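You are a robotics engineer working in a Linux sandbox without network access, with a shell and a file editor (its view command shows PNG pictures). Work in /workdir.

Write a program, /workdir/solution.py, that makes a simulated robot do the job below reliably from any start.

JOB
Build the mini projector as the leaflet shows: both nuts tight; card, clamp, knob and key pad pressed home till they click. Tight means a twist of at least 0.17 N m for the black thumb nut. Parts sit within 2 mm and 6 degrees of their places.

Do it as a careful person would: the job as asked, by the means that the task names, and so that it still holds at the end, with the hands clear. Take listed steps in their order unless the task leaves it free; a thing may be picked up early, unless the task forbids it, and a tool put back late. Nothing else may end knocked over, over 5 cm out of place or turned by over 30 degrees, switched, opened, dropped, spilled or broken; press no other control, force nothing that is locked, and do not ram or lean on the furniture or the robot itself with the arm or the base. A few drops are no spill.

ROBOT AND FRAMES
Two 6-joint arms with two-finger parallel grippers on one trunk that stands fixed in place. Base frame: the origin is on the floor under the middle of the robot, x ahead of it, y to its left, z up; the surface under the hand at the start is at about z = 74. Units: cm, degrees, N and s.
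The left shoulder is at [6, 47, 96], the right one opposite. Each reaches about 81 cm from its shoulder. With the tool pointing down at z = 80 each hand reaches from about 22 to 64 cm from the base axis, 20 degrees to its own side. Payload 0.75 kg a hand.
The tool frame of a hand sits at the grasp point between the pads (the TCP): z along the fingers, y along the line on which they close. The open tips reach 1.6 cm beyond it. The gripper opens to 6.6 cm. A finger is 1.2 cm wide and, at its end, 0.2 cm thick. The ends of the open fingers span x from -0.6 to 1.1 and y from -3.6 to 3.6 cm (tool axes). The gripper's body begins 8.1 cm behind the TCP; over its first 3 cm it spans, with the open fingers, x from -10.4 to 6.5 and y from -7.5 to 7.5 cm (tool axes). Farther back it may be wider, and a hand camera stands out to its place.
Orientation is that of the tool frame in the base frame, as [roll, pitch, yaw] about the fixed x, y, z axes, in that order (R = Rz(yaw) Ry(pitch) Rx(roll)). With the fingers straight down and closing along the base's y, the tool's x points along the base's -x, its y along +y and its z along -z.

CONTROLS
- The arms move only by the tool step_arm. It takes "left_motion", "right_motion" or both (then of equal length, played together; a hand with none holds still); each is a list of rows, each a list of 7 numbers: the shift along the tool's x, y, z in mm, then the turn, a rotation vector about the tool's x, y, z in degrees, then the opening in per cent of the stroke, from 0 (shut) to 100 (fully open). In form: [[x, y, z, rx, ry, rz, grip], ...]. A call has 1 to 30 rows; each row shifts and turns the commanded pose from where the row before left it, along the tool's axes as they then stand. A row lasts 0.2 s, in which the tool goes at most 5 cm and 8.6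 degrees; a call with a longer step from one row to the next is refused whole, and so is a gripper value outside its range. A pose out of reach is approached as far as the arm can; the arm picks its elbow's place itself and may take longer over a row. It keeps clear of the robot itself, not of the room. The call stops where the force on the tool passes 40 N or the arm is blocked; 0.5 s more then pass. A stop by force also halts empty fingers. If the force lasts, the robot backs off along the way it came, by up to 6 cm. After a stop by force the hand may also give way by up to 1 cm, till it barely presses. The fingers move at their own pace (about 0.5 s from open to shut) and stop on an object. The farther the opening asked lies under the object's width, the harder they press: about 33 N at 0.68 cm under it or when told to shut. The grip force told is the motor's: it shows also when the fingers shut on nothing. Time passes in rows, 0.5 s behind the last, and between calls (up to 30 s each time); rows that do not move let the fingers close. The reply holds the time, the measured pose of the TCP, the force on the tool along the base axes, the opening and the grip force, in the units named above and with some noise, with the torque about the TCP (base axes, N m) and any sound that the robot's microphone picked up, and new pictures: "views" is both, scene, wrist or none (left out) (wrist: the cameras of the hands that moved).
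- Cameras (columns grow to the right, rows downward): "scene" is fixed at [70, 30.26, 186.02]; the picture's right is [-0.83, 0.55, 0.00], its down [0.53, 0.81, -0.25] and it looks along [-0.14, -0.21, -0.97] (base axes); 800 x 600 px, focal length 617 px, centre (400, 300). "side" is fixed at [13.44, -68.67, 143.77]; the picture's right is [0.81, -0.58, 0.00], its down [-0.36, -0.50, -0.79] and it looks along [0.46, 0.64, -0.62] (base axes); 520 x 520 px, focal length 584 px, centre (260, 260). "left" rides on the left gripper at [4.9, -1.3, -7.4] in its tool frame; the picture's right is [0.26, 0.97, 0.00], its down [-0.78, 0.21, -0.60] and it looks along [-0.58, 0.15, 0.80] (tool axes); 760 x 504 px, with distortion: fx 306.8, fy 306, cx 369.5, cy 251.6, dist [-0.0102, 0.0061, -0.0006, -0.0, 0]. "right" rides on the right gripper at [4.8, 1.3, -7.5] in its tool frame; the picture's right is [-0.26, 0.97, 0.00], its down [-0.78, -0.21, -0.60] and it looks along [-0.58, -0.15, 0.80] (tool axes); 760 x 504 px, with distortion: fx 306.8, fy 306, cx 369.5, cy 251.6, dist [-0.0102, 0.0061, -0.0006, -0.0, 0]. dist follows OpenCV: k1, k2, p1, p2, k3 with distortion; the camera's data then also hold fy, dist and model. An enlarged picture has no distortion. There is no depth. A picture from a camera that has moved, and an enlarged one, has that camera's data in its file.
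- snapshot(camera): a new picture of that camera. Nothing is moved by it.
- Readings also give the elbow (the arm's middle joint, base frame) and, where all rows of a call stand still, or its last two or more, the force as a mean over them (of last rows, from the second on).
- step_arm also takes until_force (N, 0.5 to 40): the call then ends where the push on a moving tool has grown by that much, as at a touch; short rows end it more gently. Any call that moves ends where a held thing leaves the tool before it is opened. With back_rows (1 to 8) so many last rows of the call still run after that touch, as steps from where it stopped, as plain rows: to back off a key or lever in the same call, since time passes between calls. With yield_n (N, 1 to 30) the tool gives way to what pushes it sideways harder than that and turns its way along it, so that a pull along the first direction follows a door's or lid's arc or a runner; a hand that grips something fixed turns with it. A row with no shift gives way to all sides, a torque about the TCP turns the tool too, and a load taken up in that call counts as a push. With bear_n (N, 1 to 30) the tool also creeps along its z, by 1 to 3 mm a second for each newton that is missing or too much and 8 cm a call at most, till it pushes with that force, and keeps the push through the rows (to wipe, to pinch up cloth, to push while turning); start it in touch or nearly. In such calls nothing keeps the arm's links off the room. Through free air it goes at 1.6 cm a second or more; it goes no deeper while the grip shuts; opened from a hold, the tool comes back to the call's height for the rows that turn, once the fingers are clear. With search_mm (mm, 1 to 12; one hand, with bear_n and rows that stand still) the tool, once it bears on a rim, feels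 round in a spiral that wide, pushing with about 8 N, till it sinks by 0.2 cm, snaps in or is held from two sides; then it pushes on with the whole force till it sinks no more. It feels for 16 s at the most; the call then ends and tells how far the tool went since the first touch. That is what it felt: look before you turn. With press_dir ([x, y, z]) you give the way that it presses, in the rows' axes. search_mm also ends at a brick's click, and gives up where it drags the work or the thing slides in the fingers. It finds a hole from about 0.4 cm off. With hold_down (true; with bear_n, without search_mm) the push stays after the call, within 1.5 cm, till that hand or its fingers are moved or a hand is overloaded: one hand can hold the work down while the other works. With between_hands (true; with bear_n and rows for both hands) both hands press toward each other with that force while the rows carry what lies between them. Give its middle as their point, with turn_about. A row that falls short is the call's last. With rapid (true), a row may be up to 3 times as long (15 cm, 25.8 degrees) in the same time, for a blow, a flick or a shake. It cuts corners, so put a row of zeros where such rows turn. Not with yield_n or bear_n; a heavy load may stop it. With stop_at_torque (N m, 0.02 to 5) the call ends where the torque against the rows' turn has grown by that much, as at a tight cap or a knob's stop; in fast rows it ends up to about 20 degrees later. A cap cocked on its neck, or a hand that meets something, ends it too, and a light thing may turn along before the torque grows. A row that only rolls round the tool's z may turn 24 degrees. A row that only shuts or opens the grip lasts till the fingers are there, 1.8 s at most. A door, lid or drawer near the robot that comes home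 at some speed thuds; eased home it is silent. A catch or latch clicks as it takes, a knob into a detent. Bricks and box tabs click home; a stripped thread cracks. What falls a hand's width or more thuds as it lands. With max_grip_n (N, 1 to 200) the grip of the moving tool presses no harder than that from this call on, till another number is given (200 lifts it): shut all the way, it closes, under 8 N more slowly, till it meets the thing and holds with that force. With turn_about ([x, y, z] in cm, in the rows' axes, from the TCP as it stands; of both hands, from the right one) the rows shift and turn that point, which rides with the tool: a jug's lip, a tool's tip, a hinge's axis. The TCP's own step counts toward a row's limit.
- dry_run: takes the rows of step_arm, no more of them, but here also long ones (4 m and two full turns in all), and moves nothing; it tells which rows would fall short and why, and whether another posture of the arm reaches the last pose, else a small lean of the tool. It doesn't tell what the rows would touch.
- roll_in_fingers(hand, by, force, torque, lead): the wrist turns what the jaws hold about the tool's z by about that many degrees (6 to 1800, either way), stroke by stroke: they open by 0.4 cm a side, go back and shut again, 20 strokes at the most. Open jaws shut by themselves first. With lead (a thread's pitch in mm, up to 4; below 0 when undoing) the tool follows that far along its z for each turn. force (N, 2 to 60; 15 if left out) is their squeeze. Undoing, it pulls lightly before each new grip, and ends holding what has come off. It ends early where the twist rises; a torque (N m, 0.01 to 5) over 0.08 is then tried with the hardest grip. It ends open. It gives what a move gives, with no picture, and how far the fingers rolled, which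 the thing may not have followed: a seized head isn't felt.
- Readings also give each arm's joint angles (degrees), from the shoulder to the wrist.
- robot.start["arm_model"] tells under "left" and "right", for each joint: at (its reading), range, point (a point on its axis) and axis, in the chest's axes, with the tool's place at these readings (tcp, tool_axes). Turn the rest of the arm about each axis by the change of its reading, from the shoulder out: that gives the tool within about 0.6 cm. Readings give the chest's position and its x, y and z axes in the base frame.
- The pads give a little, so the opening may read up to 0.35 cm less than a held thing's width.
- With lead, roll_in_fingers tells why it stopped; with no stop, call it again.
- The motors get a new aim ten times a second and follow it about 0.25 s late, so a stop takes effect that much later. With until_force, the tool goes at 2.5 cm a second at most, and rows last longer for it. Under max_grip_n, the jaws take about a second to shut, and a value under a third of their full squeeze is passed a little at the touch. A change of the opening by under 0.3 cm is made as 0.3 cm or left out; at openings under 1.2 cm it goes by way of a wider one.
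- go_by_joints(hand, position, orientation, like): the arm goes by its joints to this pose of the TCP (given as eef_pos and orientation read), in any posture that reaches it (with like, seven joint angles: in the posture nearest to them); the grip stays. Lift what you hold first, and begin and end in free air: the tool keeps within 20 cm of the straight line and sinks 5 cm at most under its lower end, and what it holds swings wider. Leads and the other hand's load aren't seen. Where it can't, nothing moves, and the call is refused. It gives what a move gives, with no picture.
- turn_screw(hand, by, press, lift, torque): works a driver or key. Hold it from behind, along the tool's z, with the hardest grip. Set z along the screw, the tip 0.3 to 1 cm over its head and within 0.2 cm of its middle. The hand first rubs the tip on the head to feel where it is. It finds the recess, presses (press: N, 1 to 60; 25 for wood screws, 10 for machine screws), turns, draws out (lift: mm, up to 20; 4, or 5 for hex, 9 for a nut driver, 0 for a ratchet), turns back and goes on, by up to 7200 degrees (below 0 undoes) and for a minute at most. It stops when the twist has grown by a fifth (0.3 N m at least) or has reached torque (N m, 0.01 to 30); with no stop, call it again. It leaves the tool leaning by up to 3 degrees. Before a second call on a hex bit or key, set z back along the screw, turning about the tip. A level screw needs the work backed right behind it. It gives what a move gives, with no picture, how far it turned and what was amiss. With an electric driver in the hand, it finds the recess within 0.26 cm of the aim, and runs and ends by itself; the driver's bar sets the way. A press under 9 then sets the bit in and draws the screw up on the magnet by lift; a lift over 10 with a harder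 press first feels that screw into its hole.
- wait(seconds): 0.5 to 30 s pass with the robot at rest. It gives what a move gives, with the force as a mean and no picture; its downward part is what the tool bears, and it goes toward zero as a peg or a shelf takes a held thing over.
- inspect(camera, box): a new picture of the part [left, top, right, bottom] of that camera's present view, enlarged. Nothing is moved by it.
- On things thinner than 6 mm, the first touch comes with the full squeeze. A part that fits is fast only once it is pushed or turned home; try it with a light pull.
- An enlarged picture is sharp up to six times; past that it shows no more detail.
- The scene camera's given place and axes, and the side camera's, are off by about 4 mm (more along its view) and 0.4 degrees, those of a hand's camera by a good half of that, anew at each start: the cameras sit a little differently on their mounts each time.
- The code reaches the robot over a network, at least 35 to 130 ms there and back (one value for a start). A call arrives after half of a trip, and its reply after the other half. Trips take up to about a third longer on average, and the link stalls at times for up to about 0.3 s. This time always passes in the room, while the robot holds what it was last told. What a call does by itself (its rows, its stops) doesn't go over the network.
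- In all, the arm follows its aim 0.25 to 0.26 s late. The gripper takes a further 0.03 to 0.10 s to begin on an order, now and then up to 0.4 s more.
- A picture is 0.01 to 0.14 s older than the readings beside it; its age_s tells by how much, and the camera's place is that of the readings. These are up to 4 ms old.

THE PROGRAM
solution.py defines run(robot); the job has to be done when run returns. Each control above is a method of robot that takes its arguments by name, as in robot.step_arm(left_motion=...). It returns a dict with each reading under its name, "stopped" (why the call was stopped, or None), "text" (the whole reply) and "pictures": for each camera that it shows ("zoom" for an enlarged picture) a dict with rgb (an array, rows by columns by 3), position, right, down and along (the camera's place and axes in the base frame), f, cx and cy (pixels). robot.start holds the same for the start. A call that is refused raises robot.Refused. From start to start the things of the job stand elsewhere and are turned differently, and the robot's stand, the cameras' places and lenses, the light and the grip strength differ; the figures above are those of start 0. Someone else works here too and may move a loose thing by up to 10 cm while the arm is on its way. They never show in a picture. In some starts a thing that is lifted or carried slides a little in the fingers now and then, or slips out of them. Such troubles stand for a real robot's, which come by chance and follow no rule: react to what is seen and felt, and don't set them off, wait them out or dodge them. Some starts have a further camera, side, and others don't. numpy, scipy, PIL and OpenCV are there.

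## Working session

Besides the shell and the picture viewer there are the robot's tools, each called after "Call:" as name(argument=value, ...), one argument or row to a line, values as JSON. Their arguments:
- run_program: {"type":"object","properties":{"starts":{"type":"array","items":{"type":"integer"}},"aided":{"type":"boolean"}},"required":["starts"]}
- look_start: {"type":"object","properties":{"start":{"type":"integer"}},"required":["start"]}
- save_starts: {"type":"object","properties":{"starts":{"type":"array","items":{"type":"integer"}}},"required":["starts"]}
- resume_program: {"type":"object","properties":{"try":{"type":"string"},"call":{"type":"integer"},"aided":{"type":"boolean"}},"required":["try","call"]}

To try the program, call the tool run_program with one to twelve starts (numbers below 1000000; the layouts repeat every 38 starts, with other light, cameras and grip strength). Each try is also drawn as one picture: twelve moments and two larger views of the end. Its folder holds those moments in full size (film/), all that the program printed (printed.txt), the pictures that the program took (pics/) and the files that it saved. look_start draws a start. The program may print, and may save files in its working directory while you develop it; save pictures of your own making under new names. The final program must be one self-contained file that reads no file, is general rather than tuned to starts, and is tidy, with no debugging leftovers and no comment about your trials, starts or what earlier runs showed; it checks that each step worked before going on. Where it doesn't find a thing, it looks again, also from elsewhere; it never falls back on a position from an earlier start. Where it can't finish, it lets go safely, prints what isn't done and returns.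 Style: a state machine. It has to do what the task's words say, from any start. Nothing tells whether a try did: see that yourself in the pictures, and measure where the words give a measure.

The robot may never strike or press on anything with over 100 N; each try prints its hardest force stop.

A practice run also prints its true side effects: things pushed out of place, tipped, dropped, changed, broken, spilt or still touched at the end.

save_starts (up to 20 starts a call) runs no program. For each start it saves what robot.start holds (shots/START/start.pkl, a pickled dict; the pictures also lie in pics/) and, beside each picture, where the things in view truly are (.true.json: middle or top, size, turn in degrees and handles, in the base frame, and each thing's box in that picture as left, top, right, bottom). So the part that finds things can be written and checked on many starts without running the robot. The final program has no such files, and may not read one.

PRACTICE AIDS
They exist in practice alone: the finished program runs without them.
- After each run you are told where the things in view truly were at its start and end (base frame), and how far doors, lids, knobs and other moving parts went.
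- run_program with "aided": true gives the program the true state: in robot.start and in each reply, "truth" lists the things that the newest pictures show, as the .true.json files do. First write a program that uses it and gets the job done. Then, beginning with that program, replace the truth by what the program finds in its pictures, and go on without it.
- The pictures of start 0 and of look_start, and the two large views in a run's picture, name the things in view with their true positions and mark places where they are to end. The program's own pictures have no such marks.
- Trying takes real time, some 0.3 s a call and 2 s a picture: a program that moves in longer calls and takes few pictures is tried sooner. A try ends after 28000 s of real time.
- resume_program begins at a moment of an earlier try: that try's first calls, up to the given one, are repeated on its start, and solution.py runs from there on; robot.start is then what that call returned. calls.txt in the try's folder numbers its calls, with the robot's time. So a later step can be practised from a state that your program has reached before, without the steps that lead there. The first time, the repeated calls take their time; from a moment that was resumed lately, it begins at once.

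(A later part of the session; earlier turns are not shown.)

```bash
cd /workdir; cat src/55_arm.py src/60_sight.py
```

```text
# ---------------------------------------------------------------- arms

RUN_IN = 1.2


class Trouble(Exception):
    """A step did not work out; the state machine looks again and retries."""


def pose_of(reply, hand):
    T = shift(*reply[hand + "_eef_pos"])
    T[:3, :3] = Rotation.from_euler("xyz", reply[hand + "_orientation"], degrees=True).as_matrix()
    return T


def line(A, B, step=2.5):
    """Poses from A (left out) to B, slowing toward the end."""
    distance, angle = gap(A, B)
    count = math.ceil(1.5 * max(distance / step, angle / 6.0, 0.1))
    return [blend(A, B, 1 - (1 - (i + 1) / count) ** 1.5) for i in range(count)]


class Arm:
    """Moves the true tool pose, making up for the joints' offsets, sag and friction."""

    SAG = np.array([0.0, -0.115, -0.14, -0.8, -0.8, 0.0])
    FRICTION = np.array([0.25, 0.7, 0.4, 0.12, 0.15, 0.3])
    STICKY = np.array([0.2, 0.2, 0.2, 0.06, 0.06, 0.3])
    RUN_UP = np.array([0.35, 0.4, 0.35, 0.25, 0.25, 0.6])
    STIFFNESS = np.array([2.0, 4.3, 2.1, 0.43, 1.0, 0.3])
    WRIST = np.array([0, 0, 0, 1, 1, 1])
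    FLEX = spread(0.025, 0.025, 0.1, 0.06)

    def __init__(self, robot, belief, hand):
        self.robot, self.hand = robot, hand
        self.joints = Joints(belief, hand)
        self.tool = Frame(belief, self.joints, np.eye(4), self.FLEX)
        self.aim, self.grip, self.heard = None, FULL_OPENING, ""
        self.way, self.bias, self.slant, self.height = np.ones(6), np.zeros(3), np.zeros(6), 0.0
        self.calibrated = self.parked = False
        self.adrift = True
        self.take(robot.start)
        self.mount = inv(pose_of(robot.start, hand)) @ camera_pose(robot.start["pictures"][hand])
        self.camera = Frame(belief, self.tool, self.mount, spread(0.2, 0.25, 0.15, 0.15))

    @property
    def pose(self):
        return self.tool.pose

    @property
    def roll(self):
        return MIRROR[self.hand] * self.joints.read[5]

    def hand_items(self):
        return [(jaws(round(self.opening, 1)), self.pose), (PALM, self.pose)]

    def link_items(self):
        frames = link_frames(self.hand, self.joints.read)
        return [(UPPER_LINK, frames[1]), (FORE_LINK, frames[2])]

    def take(self, reply):
        self.reply, self.opening = reply, reply[self.hand + "_opening"]
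        self.force = np.array(reply.get(self.hand + "_mean force", reply[self.hand + "_contact_force"]))
        self.twist = -pose_of(reply, self.hand)[:3, 2] @ reply[self.hand + "_wrist_torque"]
        self.heard += reply["text"]
        read = inverse(self.hand, pose_of(reply, self.hand))
        told = np.delete(reply[self.hand + "_joint angles"], 2)
        self.follow(read if np.abs(read - told).max() < 3 else told)
        if reply["stopped"]:
            sag = self.SAG * gravity_torques(self.hand, self.joints.read)
            self.aim = forward(self.hand, self.joints.read + sag - np.clip(sag, -self.FRICTION, self.FRICTION))
            self.bias, self.adrift = np.zeros(3), True
        return reply

    def follow(self, read):
        before = self.joints.pose
        self.joints.take(read)
        distance, angle = gap(before, self.joints.pose)
        keep = math.exp(-distance / 25 - angle / 60)
        self.tool.fade(keep, self.FLEX)
        self.tool.local = from_twist(keep * to_twist(self.tool.local))

    def angles(self, pose):
        """The joint readings at which the tool truly has this pose."""
        q = inverse(self.hand, pose @ inv(self.tool.local))
        if np.isnan(q).any():
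            raise Trouble("a pose is out of reach")
        return q - self.joints.offsets - Joints.BENDING * gravity_torques(self.hand, q)

    def aim_for(self, q):
        """The pose to command so that the joints, turning the way they do, come to rest at these readings."""
        return shift(*self.bias) @ forward(self.hand, q + self.SAG * gravity_torques(self.hand, q) + self.FRICTION * self.way)

    def row(self, step):
        self.aim = self.aim @ from_twist(step)
        return [*step[:3] * 10, *step[3:] / DEG, min(100.0, 100 * self.grip / FULL_OPENING)]

    def rows_to(self, aims):
        rows = []
        for target in aims:
            distance, angle = gap(self.aim, target)
            for left in range(math.ceil(max(distance / 4.8, angle / 8.3, 0.5)), 0, -1):
                rows.append(self.row(to_twist(inv(self.aim) @ target) / left))
        return rows

    def roll_rows(self, degrees, pace):
        count = math.ceil(abs(degrees) / pace)
        return [self.row(np.r_[0, 0, 0, 0, 0, degrees / count * DEG]) for _ in range(count)]

    def play(self, rows, **options):
        """Runs rows; returns why they were stopped, if they were."""
        self.parked = False
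        for first in range(0, len(rows), 30):
            motion = {self.hand + "_motion": np.array(rows[first:first + 30]).tolist()}
            if self.take(self.robot.step_arm(**motion, **options))["stopped"]:
                break
        return self.reply["stopped"]

    def send(self, aims, **options):
        if self.play(self.rows_to(aims), **options):
            raise Trouble("the %s arm %s" % (self.hand, self.reply["stopped"]))

    def jump(self, pose):
        """Goes by the joints through free air. That makes the commanded pose known again, as it is not after a stop."""
        q, self.bias = self.angles(pose), np.zeros(3)
        aim = self.aim_for(q)
        angles = Rotation.from_matrix(aim[:3, :3]).as_euler("xyz", degrees=True)
        reply = self.robot.go_by_joints(hand=self.hand, position=aim[:3, 3].tolist(), orientation=angles.tolist(),
                                        like=np.insert(q, 2, 0).tolist())
        self.aim, self.adrift = aim, False
        self.take(reply)

    def aims_along(self, path):
        """Commands for a path of joint readings. A joint that would have to turn back only a little stays."""
        expected, aims = self.joints.read, []
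        for q in path:
            moves = ((q - expected) * self.way > 0) | (np.abs(q - expected) > self.STICKY)
            self.way = np.where(moves, np.sign(q - expected), self.way)
            expected = np.where(moves, q, expected)
            aims.append(self.aim_for(expected))
        return aims

    def glide(self, poses, **options):
        """Follows true tool poses."""
        self.send(self.aims_along([self.angles(pose) for pose in poses]), **options)

    def leaning(self, pose, force):
        """The command that keeps the tool at a pose while it bears straight down with this force."""
        q = self.angles(pose)
        torques = -force * jacobian(self.hand, q)[2] / 100
        self.way = np.where(np.abs(torques) > 0.3 * self.STIFFNESS * self.FRICTION, np.sign(torques), self.way)
        return self.aim_for(q + torques / self.STIFFNESS)

    def slanted(self, gate, height):
        return self.angles(raised(gate, height)) - np.clip(height / RUN_IN, 0, 1.4) * self.slant

    def line_up(self, gate, path, scale=1.0):
        """Follows a path to above a gate pose and starts down toward it. Each joint gets a run-up, so that it
        keeps turning one way from here on and its friction stays the same."""
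        natural = self.angles(gate) - self.angles(raised(gate, RUN_IN))
        way = np.where(np.abs(natural) > 0.06, np.sign(natural), self.way)
        self.slant, self.height = scale * way * np.maximum(self.RUN_UP - np.abs(natural), 0), 1.5 * RUN_IN
        aims = self.aims_along([self.angles(pose) - 1.4 * self.slant for pose in path + [raised(gate, self.height)]])
        self.way = way
        self.creep(gate, RUN_IN, 0.8, aims)

    def creep(self, gate, height, gain=0.0, lead=(), **options):
        """Sinks to this height over the gate, and learns with this gain how far the tool falls short of its aim."""
        heights = np.linspace(self.height, height, 1 + max(2, math.ceil(abs(self.height - height) / 0.35)))[1:]
        self.height = height
        self.send([*lead] + [self.aim_for(self.slanted(gate, h)) for h in heights], **options)
        error = forward(self.hand, self.slanted(gate, height))[:3, 3] - forward(self.hand, self.joints.read)[:3, 3]
        note("servo", self, error)
        if np.linalg.norm(error) < (1.2 if lead else 0.7):
            self.bias = np.clip(self.bias + gain * error, -0.9, 0.9)

    def settle(self, pose):
        """Makes up for most of what the tool misses a pose by, but for no more than a few millimetres."""
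        error = self.angles(pose) - self.joints.read
        error *= min(0.8, 0.4 / max(1e-6, np.linalg.norm(self.miss(pose))))
        way = np.where(np.abs(error) > self.STICKY, np.sign(error), self.way)
        change = np.where(error * way > 0, error, 0) + self.FRICTION * (way - self.way)
        self.way = way
        self.send([forward(self.hand, inverse(self.hand, self.aim) + change)] * 2)
        note("servo", self, self.miss(pose))

    def rock(self, pose, force, size):
        """Bears down at a pose while the wrist circles the tips by up to size (cm) and twists them to and fro."""
        q = inverse(self.hand, self.leaning(pose, force)) - self.FRICTION * self.way * self.WRIST
        self.way, aims = self.way * (1 - self.WRIST), []
        for k, share in enumerate(np.r_[np.linspace(0.25, 1, 7), np.ones(6), 0.7, 0.4, 0]):
            swing = np.array([0, 0, 0, math.cos(k), math.sin(k), math.sin(1.4 * k)])
            reach = self.FRICTION + size / DEG / np.array([1, 1, 1, HAND_LENGTH * max(0.5, math.sin(q[4] * DEG)), HAND_LENGTH, 5.5])
            aims.append(forward(self.hand, q + share * swing * reach))
        self.send(aims)

    def miss(self, pose, point=(0, 0, TIP)):
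        """How far a point that rides on the tool is from where this tool pose would put it."""
        return apply(pose, point) - apply(self.pose, point)

    def set_grip(self, opening, **options):
        self.grip = min(max(opening, 0.0), FULL_OPENING)
        self.send([self.aim] * 2, **options)


# ---------------------------------------------------------------- what is where

ON_TABLE = spread(3.0, 0.02, 0.1, 20)
TUMBLED = spread(3.0, 0.3, 5, 20)
IN_HOLDER = spread(0.05, 0.02, 0.8, 0.8)
SNUG, NARROW, WIDE = ((0.05, 0.5),), ((0.05, 0.5), (0.5, 6)), ((0.15, 1.5), (0.9, 12))


def model_error(ray, radius):
    """The covariance that blur and small faults of a model leave in a pose, for a thing of this size at this ray."""
    blur = 0.008 + 0.0006 * np.linalg.norm(ray)
    cov = np.diag(np.square([blur] * 3 + [0.08 * DEG + blur / radius] * 3))
    cov[:3, :3] += np.outer(ray, ray) * (blur / radius) ** 2
    cov[3:, 3:] += (np.eye(3) - np.outer(unit(ray), unit(ray))) * (1.5 * blur / radius) ** 2
    return cov


class Thing(Frame):
    def __init__(self, belief, name):
        super().__init__(belief, None, np.eye(4), np.zeros((6, 6)))
        self.become(name)
        self.found = self.seated = self.sought = False
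        self.grip, self.moves, self.shunned = None, 0, []

    def become(self, name):
        self.name, self.kind, self.shape = name, KINDS[name], KINDS[name].shape

    @property
    def host(self):
        return self.parent if isinstance(self.parent, Thing) else None

    @property
    def held(self):
        return self.parent is not None and not self.host

    @property
    def known(self):
        return self.found and (not self.host or self.host.known)

    @property
    def centre(self):
        return apply(self.pose, self.shape.centre)


class World:
    """The things on the table, and the looks that find them and keep the arms' calibration."""

    def __init__(self, robot):
        self.robot, self.belief = robot, Belief()
        self.arms = {hand: Arm(robot, self.belief, hand) for hand in HANDS}
        self.cameras = {hand: arm.camera for hand, arm in self.arms.items()}
        self.cameras["scene"] = Frame(self.belief, None, camera_pose(robot.start["pictures"]["scene"]), spread(0.4, 0.8, 0.4, 0.4))
        self.things = [Thing(self.belief, name) for name in list(KINDS) + list(PAIRS) if name != "projector"]
        self.table, self.reserved = np.zeros((0, 2), np.float32), []
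        for holder in self.things:
            for name, site in holder.kind.sites:
                thing = next(t for t in self.missing() if t.name == name)
                thing.attach(holder, site, IN_HOLDER)
                thing.found = True

    def named(self, name):
        return next(thing for thing in self.things if thing.name == name)

    def missing(self):
        return [thing for thing in self.things if not thing.found]

    def riders(self, frame):
        return [thing for thing in self.things if thing.found and thing.rides_on(frame)]

    def load(self, thing):
        """What rides on a thing, as (shape, pose in the thing's frame)."""
        return [(rider.shape, inv(thing.pose) @ rider.pose) for rider in self.riders(thing)]

    def forget(self, thing):
        thing.attach(None, thing.pose, TUMBLED)
        thing.found, thing.seated, thing.sought = False, False, True

    def close_up(self, chassis):
        """Once the cover is on, the chassis and all that it holds count as one thing."""
        self.things = [thing for thing in self.things if not thing.rides_on(chassis)]
        chassis.become("projector")

    def obstacles(self, *without):
        left_out = [thing for frame in without for thing in [frame] + self.riders(frame)]
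        return [(PLATFORM, np.eye(4))] + [(t.shape, t.pose) for t in self.things if t.known and t not in left_out]

    def occluders(self, view, *without):
        items = self.obstacles(*without)
        for arm in self.arms.values():
            items += arm.hand_items() + ([] if arm.camera is view.camera else arm.link_items())
        return items

    def room(self, points, *without):
        """How far places on the table (... x 2) are from every thing and from the table's edge."""
        points = np.concatenate([points, np.zeros(points.shape[:-1] + (1,))], -1)
        sides = ConvexHull(self.table).equations
        room = -(points[..., :2] @ sides[:, :2].T + sides[:, 2]).max(-1) - 1
        for shape, pose in self.obstacles(*without) + self.reserved:
            points[..., 2] = apply(pose, shape.centre)[2]
            outside = np.abs(apply(inv(pose), points) - shape.centre) - (shape.high - shape.centre)
            room = np.minimum(room, np.linalg.norm(np.maximum(outside, 0), axis=-1))
        return room

    def view(self, eye, centre=None, radius=0.0):
        """A new picture from a camera, enlarged round a place if one is given."""
        picture, camera = self.robot.start["pictures"][eye], self.cameras[eye]
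        size = np.array(picture["rgb"].shape[1::-1])
        low, span = np.zeros(2), size
        if centre is not None:
            whole = View(picture, camera)
            span = size * np.clip(2 * max(radius, 5.6) * whole.scale_at(centre) / size[1], 1 / 6, 1)
            low = np.clip(whole.project(centre) - span / 2, 0, size - span)
        corners = [int(round(v)) for v in (*low, *(low + span))]
        return View(self.robot.inspect(camera=eye, box=corners)["pictures"]["zoom"], camera)

    # -- measuring known things

    def lever(self, camera, frame, shape):
        """How the error terms move a shape, about its centre, as the camera sees it."""
        return adjoint(shift(*-apply(frame.pose, shape.centre))) @ (frame.sway() - camera.sway())

    def doubt(self, camera, frame, shape):
        H = self.lever(camera, frame, shape)
        return H @ self.belief.cov @ H.T

    def absorb(self, camera, frame, shape, found):
        """Feeds what a fit adds to its prior into the filter. A thing that has clearly moved is loosened first."""
        posterior = np.linalg.inv(found.cov)
        noise = np.linalg.inv(posterior - 0.999 * np.linalg.inv(found.prior))
        seen = offset(shape, frame.pose, found.start) + noise @ posterior @ offset(shape, found.start, found.pose)
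        noise = noise + model_error(apply(frame.pose, shape.centre) - camera.pose[:3, 3], shape.radius)
        if isinstance(frame, Thing) and seen @ np.linalg.solve(self.doubt(camera, frame, shape) + noise, seen) > 30:
            frame.loosen(spread(0.5, 0.5, 5, 5) if frame.parent else spread(0.5, 0.01, 0.05, 5))
        self.belief.update(self.lever(camera, frame, shape), seen, noise)

    def measure(self, view, thing, slacks=((0.1, 1),), least=0.27):
        """Fits a known thing in a view, allowing in turn for each slack (cm, degrees). True if it was seen."""
        others, riders, tried = self.occluders(view, thing), self.load(thing), []
        for move, spin in slacks:
            free = spread(move, move, spin, spin) if thing.parent else spread(move, 0.05, 0.3, spin)
            if thing.held:
                pivot = adjoint(shift(*-thing.centre) @ thing.parent.pose @ shift(*PINCH))
                free = pivot @ np.diag(np.square([move, move / 3, move, spin * DEG / 3, spin * DEG, spin * DEG / 3])) @ pivot.T
            prior = 1.5 * self.doubt(view.camera, thing, thing.shape) + free
            tried.append(fit(view, thing.shape, thing.pose, prior, others, riders))
            if tried[-1].merit > least + 0.15:
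                break
        found = max(tried, key=lambda f: f.merit * (1 - 0.15 * tried.index(f)))
        note("measure", thing, view, found)
        if found.merit > least:
            self.absorb(view.camera, thing, thing.shape, found)
        return found.merit > least

    def turned_round(self, view, thing):
        """Whether a lopsided thing on the table fits the view better the other way round."""
        others, prior = self.occluders(view, thing), spread(0.25, 0.05, 0.5, 3)
        flipped = shift(*thing.centre) @ turn(2, 180) @ shift(*-thing.centre) @ thing.pose
        as_is, other = (fit(view, thing.shape, pose, prior, others) for pose in (thing.pose, flipped))
        if other.merit > as_is.merit + 0.03:
            self.enter(thing, view.camera, other)
        return other.merit > as_is.merit + 0.03

    def sits(self, view, thing, seat):
        """How well a view shows a thing in its seat, and the best fit that is free to leave the seat."""
        others, riders = self.occluders(view, thing), self.load(thing)
        doubt = 1.5 * self.doubt(view.camera, thing.host, thing.host.shape)
        lever = adjoint(shift(*thing.host.centre - apply(seat, thing.shape.centre)))
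        snug, loose = (fit(view, thing.shape, seat, lever @ doubt @ lever.T + free, others, riders)
                       for free in (spread(0.04, 0.03, 0.8, 0.8), spread(0.3, 0.5, 8, 8)))
        note("verify", thing, view, snug, loose, offset(thing.shape, seat, loose.pose))
        return snug.merit, loose

    def audit(self):
        """Checks with the scene camera that nothing on the table has been moved. Returns what has."""
        view, moved = self.view("scene"), []
        cloth = np.linalg.norm(view.departure[..., 1:], axis=2) < 0.12
        for thing in self.things:
            if thing.found and not thing.parent and thing.name != "leaflet":
                body = cv2.erode(silhouette(view, [(thing.shape, thing.pose)]).astype(np.uint8), np.ones((5, 5), np.uint8)) > 0
                note("audit", thing, (cloth & body).sum(), body.sum())
                if (cloth & body).sum() > 8 + 0.06 * body.sum():
                    before = thing.pose
                    if not self.measure(self.view("scene", thing.centre, thing.shape.radius + 2), thing, WIDE):
                        self.forget(thing)
                    if not thing.found or gap(before, thing.pose)[0] > 0.8:
                        moved.append(thing)
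        return moved

    def measure_fingers(self, view, arm):
        """The fingers in the hand's own picture show how its camera is mounted."""
        shape = jaws(round(arm.opening, 2))
        prior = 1.5 * self.doubt(view.camera, arm.tool, shape) + spread(0.02, 0.02, 0.1, 0.1)
        found = fit(view, shape, arm.pose, prior)
        note("fingers", arm, view, found)
        if found.merit > 0.4:
            self.absorb(view.camera, arm.tool, shape, found)

    # -- finding missing things

    def free_pixels(self, view):
        """Where the view shows the table with nothing known before it."""
        slab = Shape([Solid([(x, y, z) for x, y in self.table for z in (TABLE, TABLE + 0.1)], CLOTH, True)], 20)
        grid = pixel_grid((0, 0), view.size // 4 + 1) * 4
        places = view.on_plane(grid.reshape(-1, 2), TABLE)
        sides = slab.planes[np.abs(slab.planes[:, 2]) < 0.5]
        on_table = ((places @ sides[:, :3].T + sides[:, 3]).max(1) < -1).reshape(grid.shape[:2])
        on_table = np.kron(on_table, np.ones((4, 4), bool))[:view.size[1], :view.size[0]]
        margin = int(0.35 * view.scale_at(view.on_plane(view.size / 2, TABLE)) + 0.5)
        return on_table & ~silhouette(view, self.occluders(view), margin)

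    def blobs(self, view, least):
        """Unexplained patches of at least this area (square cm), as (pixel, radius in cm)."""
        marked = (np.linalg.norm(view.departure[..., 1:], axis=2) > 0.19) & self.free_pixels(view)
        marked = cv2.morphologyEx(marked.astype(np.uint8), cv2.MORPH_OPEN, np.ones((3, 3), np.uint8))
        _, _, stats, middles = cv2.connectedComponentsWithStats(marked)
        found = []
        for (_, _, width, height, area), uv in zip(stats[1:], middles[1:]):
            scale = view.scale_at(view.on_plane(uv, TABLE))
            if area > least * scale ** 2:
                found.append((uv, math.hypot(width, height) / 2 / scale))
        return found

    def guesses(self, view, direction, radius, names, tumbled):
        """What the blob in this direction may be, as (merit, name, fit, contents)."""
        def ground(z):
            return view.on_plane(view.project(direction), z)

        large = KINDS[names[0]].large
        small = view.shrunk(min(1.0, (2.0 if large else 5.5) / view.scale_at(ground(TABLE))))
        matcher, drawn = Matcher(small, self.free_pixels(small)), []
        reach = int((0.4 * radius + 0.7) * small.scale_at(ground(TABLE)))
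        for name in names:
            kind, contents = KINDS[name], self.load(self.named(name))
            for rest, load in itertools.product(kind.rests if tumbled else kind.rests[:kind.usual],
                                                [contents, []] if name == "cradle" and contents else [contents]):
                span = 360 // sum(np.allclose((rest @ twin)[2, :3], rest[2, :3]) for twin in kind.twins)
                for yaw in range(-20, 21, 5) if name == "leaflet" else range(0, span, 15):
                    pose = turn(2, yaw) @ rest
                    centre = apply(pose, kind.shape.centre)
                    pose = shift(*ground(centre[2]) - centre) @ pose
                    drawn.append((*matcher.slide([(kind.shape, np.eye(4))] + load, pose, reach), name, load))
        drawn.sort(key=lambda entry: -entry[0])
        chosen, others = [], self.occluders(view)
        for gain, pose, name, load in drawn:
            alike = [T for _, T, n, _ in chosen if n == name]
            fresh = all(gap(T, pose @ twin)[1] > 35 for T in alike for twin in KINDS[name].twins)
            if gain > 0.6 * drawn[0][0] > 0 and len(chosen) < 6 and len(alike) < 3 and fresh:
                chosen.append((gain / drawn[0][0], pose, name, load))
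        results = []
        for share, pose, name, load in chosen:
            shape = KINDS[name].shape
            pose = matcher.slide([(shape, np.eye(4))] + load, pose, reach // 2)[1]
            centre = apply(pose, shape.centre)
            H = adjoint(shift(*-centre)) @ view.camera.sway()
            errors, ray = np.sqrt(np.diag(H @ self.belief.cov @ H.T)), np.r_[centre - view.pose[:3, 3], 0, 0, 0]
            prior = spread(*[0.5 if large else 0.2] * 2, (4 if tumbled else 0.5) + errors[3:5].max() / DEG, 6)
            found = fit(view, shape, pose, prior + np.outer(ray, ray) * (errors[2] / ray[2]) ** 2, others, load, 2)
            colours = likeness(view, shape, found.pose, others + [(s, found.pose @ T) for s, T in load])
            note("guess", name, view, found, share, colours)
            results.append((found.merit * (0.5 + 0.5 * share) * (0.6 + 0.4 * colours), name, found, load))
        return results

    def lay(self, thing, pose):
        """Notes that a thing lies on the table, in the rest nearest to this pose."""
        twin, k = min(itertools.product(thing.kind.twins, range(len(thing.kind.rests))),
                      key=lambda pair: np.linalg.norm(thing.kind.rests[pair[1]][2, :3] - (pose @ pair[0])[2, :3]))
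        level = turn(2, heading(pose @ twin @ inv(thing.kind.rests[k]))) @ thing.kind.rests[k] @ inv(twin)
        level = shift(*(apply(pose, thing.shape.centre) - apply(level, thing.shape.centre))[:2]) @ level
        thing.attach(None, level, ON_TABLE if k < thing.kind.usual and thing.name != "leaflet" else TUMBLED)
        thing.found = True

    def enter(self, thing, camera, found):
        self.lay(thing, found.pose)
        self.absorb(camera, thing, thing.shape, found)

    def discover(self, eye, tumbled=False):
        """Looks for the missing things among what a camera shows on the table."""
        view = self.view(eye)
        if eye == "scene" and not len(self.table):
            self.table = cv2.convexHull(table_outline(view).astype(np.float32))[:, 0]
        for least, wanted in ((150, lambda t: t.name == "leaflet"), (40, lambda t: t.kind.large),
                              (1.2, lambda t: not t.kind.large), (1.2, lambda t: not t.kind.large)):
            names = list(dict.fromkeys(t.name for t in self.missing() if wanted(t)))
            guesses = []
            for uv, radius in self.blobs(view, least) if names else []:
                place = view.on_plane(uv, TABLE + 1.5)
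                if least > 100:
                    guesses += self.guesses(view, place, radius, names, False)
                elif radius < 9 or least > 10:
                    guesses += self.guesses(self.view(eye, place, radius + 4), place, radius, names, tumbled)
            for merit, name, found, contents in sorted(guesses, key=lambda guess: -guess[0]):
                thing = next((t for t in self.missing() if t.name == name), None)
                if thing and merit > 0.2 and found.pose[0, 3] > 17 and clearance(thing.shape, found.pose, self.obstacles()[1:]) > -0.3:
                    note("enter", name, view, found, merit)
                    self.enter(thing, view.camera, found)
                    for absent in [] if contents else self.riders(thing):
                        self.forget(absent)
```

```bash
cd /workdir; cat src/70_plan.py src/50_belief.py
```

```text
# ---------------------------------------------------------------- choosing grips, hands and places

TRAVEL_HEIGHT = TABLE + 9.0
LEANS = (0, 12, 25, 37, 45, 52, 65, 78)
HAND_CORNERS = np.array([(x, s * y, z) for s in (1, -1) for x, y, z in (
    (-0.143, 0, TIP), (0.855, 0, TIP), (-2.8, 3.3, -5), (2.9, 3.3, -4.6), (-2.2, 7.6, -7.6), (3, 7.6, -7.6), (7, 3.5, -6.6), (-10.4, 4, -8.1))])
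GRIP = np.dtype([("pose", float, (4, 4)), ("axis", float, 3), ("width", float), ("span", float), ("cost", float)])
REGRASP = 2.0

Leg = collections.namedtuple("Leg", "hand grip spare goal final")


@functools.lru_cache(maxsize=None)
def grips_of(name, askew=False):
    """Tool poses in a kind's own frame. Askew grips meet its faces at an angle and only serve to fetch it."""
    kind, grips = KINDS[name], []
    closing, half = (turn(2, 90), np.eye(4), turn(0, 90)), (kind.shape.high - kind.shape.low) / 2
    point = PINCH * (0, 1, 1) if name == "nut" else PINCH
    spins = ROUND[:6] if kind.twins is ROUND else kind.twins[:2] if name == "lens" else [np.eye(4)]
    slants = list(itertools.product((0, 2), (-45, -30, -15, 15, 30, 45))) if askew else [(0, 0)]
    for (axis, middle, width, cost), spin, (about, slant) in itertools.product(kind.pinches, spins, slants):
        face = np.abs(closing[axis][:3, 2 - about]) @ half
        span = width / math.cos(slant * DEG) + 1.2 * abs(math.tan(slant * DEG))
        if span < FULL_OPENING - 0.6 and width / 2 * abs(math.tan(slant * DEG)) < face:
            base = spin @ shift(*middle) @ closing[axis]
            grips += [(base @ turn(about, slant) @ turn(1, quarter + lean) @ flip @ shift(*-point), base[:3, 1], width, span,
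                       cost + abs(slant) / 15) for quarter, lean, flip in itertools.product(range(0, 360, 90), LEANS, HALF_TURN)]
    return np.array(grips, GRIP).view(np.recarray)


def lift_for(shape, poses):
    """How far a thing has to be lifted to pass over all others."""
    return np.maximum(5.0, TRAVEL_HEIGHT - (poses[..., 2, :3] @ shape.vertices.T).min(-1) - poses[..., 2, 3])


def grip_costs(shape, poses, grips):
    """What it costs each hand to hold a thing at these poses with each grip, and to lift it from there."""
    upward = np.einsum("nk,gkj->ngj", poses[:, 2, :3], grips.pose[:, :3, 1:3])
    n, g = np.nonzero((np.abs(upward[..., 0]) < 0.55) & (upward[..., 1] < -0.55))
    low = poses[n] @ grips.pose[g]
    x, z = (low[:, k, :3] @ HAND_CORNERS.T + low[:, k, 3:] for k in (0, 2))
    floor = np.where(x < PLATFORM.high[0] + 0.4, PLATFORM.high[2] + 0.4, TABLE + np.where(HAND_CORNERS[:, 1] == 0, 0.1, 0.6))
    clear = (z - (HAND_CORNERS[:, 1] == 0) * np.abs(low[:, 2, 1:2]) * (grips.span[g, None] / 2 + 0.6) > floor).all(1)
    n, g, low = n[clear], g[clear], low[clear]
    high = low.copy()
    high[:, 2, 3] += lift_for(shape, poses)[n]
    costs = np.full((2, len(poses), len(grips)), np.inf, np.float32)
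    for h, hand in enumerate(HANDS):
        costs[h, n, g] = np.maximum(strain(hand, low), strain(hand, high)) + grips.cost[g] + 3 * np.abs(low[:, 2, 1])
    return costs


def seat_costs(step, poses, grips):
    """Grip costs at a seat: a nut is held straight, and what is pressed home nearly so."""
    upright = -poses[:, 2, :3] @ grips.pose[:, :3, 2].T
    penalty = {"screw": np.where(upright > 0.995, 0, np.inf), "click": 6 * (1 - upright)}.get(step.finish, 2 * (1 - upright))
    return grip_costs(KINDS[step.name].shape, poses, grips) + penalty.astype(np.float32)


def squared(local, grip, share=1.0):
    """A thing's pose in the tool frame once the fingers have centred it and turned it by this share toward their faces."""
    middle, axis = apply(local @ grip.pose, PINCH), local[:3, :3] @ grip.axis
    swing = np.cross(axis, (0, np.sign(axis[1]), 0))
    swing = unit(swing) * math.asin(min(1.0, np.linalg.norm(swing))) * share
    return shift(*middle * (1, 0, 1)) @ from_twist(np.r_[0, 0, 0, swing]) @ shift(*-middle) @ local


class Planner:
    """Finds how to bring a thing to its goal, setting it down to take it anew where one grip will not do."""

    def __init__(self, world):
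        self.world = world

    def grips(self, thing):
        """The grips to choose from; the last is the present one, if the thing is held."""
        if not thing.held:
            return grips_of(thing.name)
        pose = inv(squared(thing.local, thing.grip))
        present = np.array([(pose, pose[:3, 1], thing.grip.width, thing.grip.width, 0.0)], GRIP)
        return np.concatenate([grips_of(thing.name), present]).view(np.recarray)

    def start_costs(self, thing, grips):
        """What it costs each hand to take a thing where it is; a grip that has failed costs more."""
        if thing.held:
            costs = np.full((2, 1, len(grips)), np.inf, np.float32)
            costs[HANDS.index(thing.parent.parent.hand), 0, -1] = 0
            return costs
        costs = grip_costs(thing.shape, thing.pose[None], grips)
        for hand, pose in thing.shunned:
            costs[HANDS.index(hand)] += np.abs(grips.pose - pose)[:, :3, :3].max((1, 2)) < 0.25
        return costs

    def stations(self, thing, rests, without=(), pitch=4.0, yaws=12):
        """Free poses on the table, and the room round each."""
        spots = np.array([shift(x, y) for x in np.arange(24, 60, pitch) for y in np.arange(-36, 46, pitch)])
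        spots = spots[self.world.room(spots[:, :2, 3], thing, *without) > (6 if thing.kind.large else 3)]
        turns = np.array([turn(2, 360 * k / yaws) @ rest for rest in rests for k in range(yaws)])
        poses = (spots[:, None] @ turns).reshape(-1, 4, 4)
        counts = (9, 6, 1) if thing.kind.large else (2, 2, 2)
        grid = np.array(list(itertools.product(*map(np.linspace, thing.shape.low, thing.shape.high, counts))))
        room = self.world.room(np.einsum("nij,kj->nki", poses[:, :2, :3], grid) + poses[:, None, :2, 3], thing, *without).min(1)
        return poses[room > 1.3], room[room > 1.3]

    def tightness(self, thing, pose, grip, spare):
        """The least gap between the hand and anything else on its way straight down to this grip."""
        shape, tool = jaws(round(grip.span + 0.1, 2), spare), pose @ grip.pose
        near = [(s, T) for s, T in self.world.obstacles(thing) if np.linalg.norm(apply(T, s.centre) - tool[:3, 3]) < s.radius + 22]
        least = 0.6
        if grip.span > grip.width and thing.kind.large:
            least = clearance(thing.shape, raised(tool @ squared(inv(grip.pose), grip), 0.5), near, least)
        for height in (0, 0.8, 1.6, 3, 5, 8):
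            if least < 0 or clearance(shape, raised(tool, height), [(thing.shape, pose)], 0.1) < -0.02:
                return -1.0
            least = min(clearance(shape, raised(tool, height), near, least), clearance(PALM, raised(tool, height), near, least + 0.4) - 0.4)
        return least

    def check(self, thing, pose, grip, taking):
        """The cost of the tight room for a grip at a pose, and how much wider than the thing the fingers may open."""
        options = []
        for spare, cost in ((min(1.6, FULL_OPENING - grip.span), 0), (0.7, 0.5)) if taking else ((0.4, 0),):
            least = self.tightness(thing, pose, grip, round(spare, 1))
            options.append((np.inf if least < 0.02 else cost + 2 * max(0, 1 - least / (0.5 if taking else 0.25)), spare))
            if options[-1][0] < 0.5:
                break
        return min(options)

    def search(self, thing, grips, goals, goal_costs, stations=np.zeros((0, 4, 4)), tolls=()):
        """The cheapest chain of at most three carries; grips are tested for room only once they are chosen."""
        nodes, ends, checked = np.concatenate([thing.pose[None], goals, stations]), 1 + len(goals), {}
        costs = np.concatenate([self.start_costs(thing, grips), goal_costs, grip_costs(thing.shape, stations, grips)], 1)
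        usable = np.isfinite(costs).any((0, 1))
        costs, grips, tolls = costs[..., usable], grips[usable], np.r_[np.full(ends, np.inf), tolls].astype(np.float32)
        centres, roles = nodes[:, :3, :3] @ thing.shape.centre + nodes[:, :3, 3], np.digitize(np.arange(len(nodes)), (1, ends))

        def test(n, g):
            result = (0, 0) if thing.held and n == 0 else self.check(thing, nodes[n], grips[g], not 0 < n < ends)
            twins = np.flatnonzero((np.abs(centres - centres[n]).max(1) < 0.01) & (roles == roles[n]))
            apart = np.abs(nodes[twins, None] @ grips.pose - nodes[n] @ grips.pose[g]).max((2, 3))
            for k, j in zip(*np.nonzero((apart < 0.01) & (grips.span == grips.span[g]))):
                if (twins[k], j) not in checked:
                    checked[twins[k], j] = result
                    costs[:, twins[k], j] += result[0]

        for _ in range(120 if len(grips) else 0):
            value = np.r_[np.inf, np.zeros(len(goals)), np.full(len(stations), np.inf)].astype(np.float32)
            onward, route, node = [costs + value[:, None]], [], 0
            for _ in range(2 if len(stations) else 0):
                value = np.minimum(value, (costs + onward[-1].min(1)[:, None]).min((0, 2)) + tolls)
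                onward.append(costs + value[:, None])
            while onward and not 0 < node < ends:
                table = onward.pop()
                rest = table.min(1)
                while True:
                    totals = costs[:, node] + rest
                    h, g = np.unravel_index(totals.argmin(), totals.shape)
                    if node or (0, g) in checked or np.isinf(totals[h, g]):
                        break
                    test(0, g)
                route.append((h, g, node, table[h, :, g].argmin(), totals[h, g]))
                node = route[-1][3]
            if np.isinf(route[0][4]):
                break
            fresh = {(n, g) for _, g, a, b, _ in route for n in (a, b)} - set(checked)
            if not fresh:
                return route[0][4], [Leg(HANDS[h], grips[g], checked[a, g][1], nodes[b], b < ends) for h, g, a, b, _ in route]
            for n, g in fresh:
                test(n, g)
        return np.inf, []

    def fetch(self, thing, goals, worth, final):
        """One carry with an askew grip to the best of these poses on the table."""
        grips = grips_of(thing.name, True)
        start = grip_costs(thing.shape, thing.pose[None], grips).min((0, 1))
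        grips = grips[np.argsort(start)[:min(150, np.isfinite(start).sum())]]
        cost, legs = self.search(thing, grips, goals, grip_costs(thing.shape, goals, grips) + worth[:, None].astype(np.float32))
        return cost + REGRASP, [leg._replace(final=final) for leg in legs]

    def set_down(self, thing, rests, pitch):
        stations, room = self.stations(thing, rests, pitch=pitch)
        wobbly = np.where(stations[:, 2, 2] > 0.9, 0.5 * (thing.shape.high[:2].min() < 0.7), 0.2)
        return stations, REGRASP + wobbly + np.maximum(0, 1 - room / 4)

    def lying(self, thing):
        """The rest in which a thing lies now."""
        return min(thing.kind.rests, key=lambda rest: min(np.linalg.norm(rest[2, :3] - (thing.pose @ T)[2, :3]) for T in thing.kind.twins))

    def to_seat(self, thing, step, host):
        """The cost and legs of a plan for a step, trying the more roundabout ways only if need be."""
        grips, rests, lying = self.grips(thing), thing.kind.rests, self.lying(thing)
        goals = host.pose @ step.seat @ np.array(thing.kind.twins)
        goal_costs = seat_costs(step, goals, grips)
        plans = [self.search(thing, grips, goals, goal_costs)]
        if plans[0][0] > 1.5 * REGRASP:
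            plans.append(self.search(thing, grips, goals, goal_costs, *self.set_down(thing, rests[:1] + [lying] * (lying is not rests[0]), 4.0)))
        if min(cost for cost, _ in plans) > goal_costs.min() + 5 * REGRASP * (1 + thing.moves) and thing.moves < 5 and not thing.held:
            stations, tolls = self.set_down(thing, [lying], 4.0)
            costs = grip_costs(thing.shape, stations, grips)
            onward = np.minimum((costs + goal_costs.min(1)[:, None]).min((0, 2)), costs.min((0, 2)) + goal_costs.min() + 3 * REGRASP)
            plans.append(self.fetch(thing, stations, tolls + onward, False))
        if min(cost for cost, _ in plans) > 1e3:
            plans.append(self.search(thing, grips, goals, goal_costs, *self.set_down(thing, rests, 6.0)))
        return min(plans, key=lambda plan: plan[0])

    def to_table(self, thing, goals, worth):
        """A plan that ends at the best of these poses on the table."""
        grips = self.grips(thing)
        plan = self.search(thing, grips, goals, grip_costs(thing.shape, goals, grips) + worth[:, None].astype(np.float32))
        if plan[0] > worth.min(initial=0) + 3 * REGRASP and not thing.held:
            plan = min(plan, self.fetch(thing, goals, worth, True), key=lambda plan: plan[0])
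        return plan

    def aside(self, thing):
        """A plan that takes a part off the place kept for the chassis, to where it is easily taken again."""
        stations, tolls = self.set_down(thing, [self.lying(thing)], 4.0)
        costs = grip_costs(thing.shape, stations, grips_of(thing.name))
        return self.to_table(thing, stations, tolls + costs.min((0, 2)) + np.linalg.norm(stations[:, :2, 3] - thing.centre[:2], axis=1) / 50)

    def bench_costs(self, poses):
        """How awkward the leaflet's steps would be with the chassis at each of these poses."""
        seats, total = {"chassis": np.eye(4), "projector": np.eye(4)}, np.maximum(0, 34 - poses[:, 0, 3]) / 6
        for step in LEAFLET_STEPS:
            seats[step.name] = seats[step.host] @ step.seat
            thing, grips = self.world.named(step.name), grips_of(step.name)
            fetch = np.array([np.linalg.norm(thing.centre[:2] - SHOULDER[hand][:2]) for hand in HANDS]) * thing.known
            fetch = (np.maximum(fetch - 55, 0) / 8) ** 2
            grips = grips[(grips.cost < 0.2) & (grips.pose[:, 2, 2] < -0.7)][:28]
            at_seat = seat_costs(step, poses @ seats[step.name], grips).min(2)
            total = total + np.minimum((at_seat + np.minimum(fetch - fetch.min(), REGRASP * (4 if thing.kind.large else 1))[:, None]).min(0), 30)
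        return total

    def in_the_way(self, poses):
        """The loose small parts, and for each chassis pose whether they lie on its place."""
        loose = [t for t in self.world.things if t.known and t.kind.pinches and not t.kind.large and not t.parent]
        hits = np.zeros((len(loose), len(poses)), bool)
        for k, thing in enumerate(loose):
            points = apply(thing.pose, thing.shape.vertices)
            points = points[ConvexHull(points[:, :2]).vertices]
            local = np.einsum("nki,nij->nkj", points - poses[:, None, :3, 3], poses[:, :3, :2])
            hits[k] = (np.abs(local) < KINDS["chassis"].shape.high[:2] + 1.3).all(2).any(1)
        return loose, hits

    def shut_in(self, thing, bench):
        """Whether a loose part could hardly be taken with the finished projector standing at the bench."""
        grips = grips_of(thing.name)
        costs = grip_costs(thing.shape, thing.pose[None], grips).min((0, 1))
        easy = [g for g in np.argsort(costs)[:12] if costs[g] < costs.min() + 1.5]
        projector = [(KINDS["cover"].shape, bench @ shift(z=RIM))]
        return bool(easy) and all(min(clearance(shape, thing.pose @ grips.pose[g], projector) for shape in (
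            PALM, jaws(round(grips.span[g] + 0.1, 2), 0.7))) < 0.6 for g in easy)

    def bench(self, chassis):
        """Where the empty chassis should stand for the hands to reach all its seats."""
        poses, room = self.stations(chassis, chassis.kind.rests, self.in_the_way(chassis.pose[None])[0], 2.0, 24)
        grips = grips_of("chassis")
        grips = grips[grips.pose[:, 2, 2] < -0.7]
        start = np.minimum(grip_costs(chassis.shape, chassis.pose[None], grips), 9)
        worth = REGRASP * self.in_the_way(poses)[1].sum(0) + 2 * np.maximum(0, 1 - room / 3)
        worth += (grip_costs(chassis.shape, poses, grips) + start).min((0, 2))
        rough = worth + np.linalg.norm(poses[:, :2, 3] - (36, 6), axis=1) / 2
        best = np.argsort(rough)[:600]
        worth = worth[best] + self.bench_costs(poses[best])
        now = self.bench_costs(chassis.pose[None])[0]
        note("bench", now, worth.min(initial=np.inf))
        return poses[best[worth.argmin()]] if worth.min(initial=np.inf) + REGRASP < now else chassis.pose


# ---------------------------------------------------------------- one Kalman filter for arms, cameras and things

class Belief:
    """The joint uncertainty of all frames, six error terms each."""

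    def __init__(self):
        self.frames, self.cov = [], np.zeros((0, 0))

    def enrol(self, frame):
        self.frames.append(frame)
        self.cov = np.pad(self.cov, (0, 6))
        return slice(len(self.cov) - 6, len(self.cov))

    def update(self, H, innovation, noise):
        gain = np.linalg.solve(H @ self.cov @ H.T + noise, H @ self.cov).T
        self.cov -= gain @ H @ self.cov
        self.cov = (self.cov + self.cov.T) / 2
        change = gain @ innovation
        for frame in self.frames:
            frame.correct(change[frame.slot])


class Frame:
    """A pose relative to a parent frame. Its errors are a shift and a turn in the parent's axes."""

    def __init__(self, belief, parent, local, cov):
        self.belief, self.parent, self.local = belief, parent, local
        self.slot = belief.enrol(self)
        self.loosen(cov)

    @property
    def pose(self):
        return self.parent.pose @ self.local if self.parent else self.local

    def attach(self, parent, pose, cov):
        self.parent, self.local = parent, inv(parent.pose) @ pose if parent else pose
        self.fade(0.0, cov)

    def loosen(self, cov):
        self.belief.cov[self.slot, self.slot] += cov

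    def fade(self, keep, cov):
        self.belief.cov[self.slot] *= keep
        self.belief.cov[:, self.slot] *= keep
        self.loosen((1 - keep ** 2) * cov)

    def correct(self, change):
        origin = self.local[:3, 3]
        self.local = shift(*origin) @ from_twist(change) @ shift(*-origin) @ self.local

    def sway(self):
        """The twist about the base origin that each error term gives this frame."""
        H = self.parent.sway() if self.parent else np.zeros((6, len(self.belief.cov)))
        H[:, self.slot] += adjoint((self.parent.pose if self.parent else np.eye(4)) @ shift(*self.local[:3, 3]))
        return H

    def rides_on(self, other):
        return self.parent is not None and (self.parent is other or self.parent.rides_on(other))


class Joints(Frame):
    """An arm's tool as its joints place it. Its errors are the offsets of the joint readings."""

    BENDING = np.array([0.0, 0.0, 0.05, 0.35, 0.4, 0.0])

    def __init__(self, belief, hand):
        super().__init__(belief, None, np.eye(4), np.diag(np.square(np.array([0.9, 0.6, 0.7, 1.6, 1.0, 1.4]) * DEG)))
        self.hand, self.offsets, self.read, self.bend = hand, np.zeros(6), np.zeros(6), np.zeros(6)

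    def take(self, read):
        self.read, self.bend = read, self.BENDING * gravity_torques(self.hand, read)
        self.correct(np.zeros(6))

    def correct(self, change):
        self.offsets = self.offsets + change / DEG
        self.local = forward(self.hand, self.read + self.offsets + self.bend)

    def sway(self):
        H = np.zeros((6, len(self.belief.cov)))
        H[:, self.slot] = adjoint(shift(*self.local[:3, 3])) @ jacobian(self.hand, self.read + self.offsets)
        return H
```

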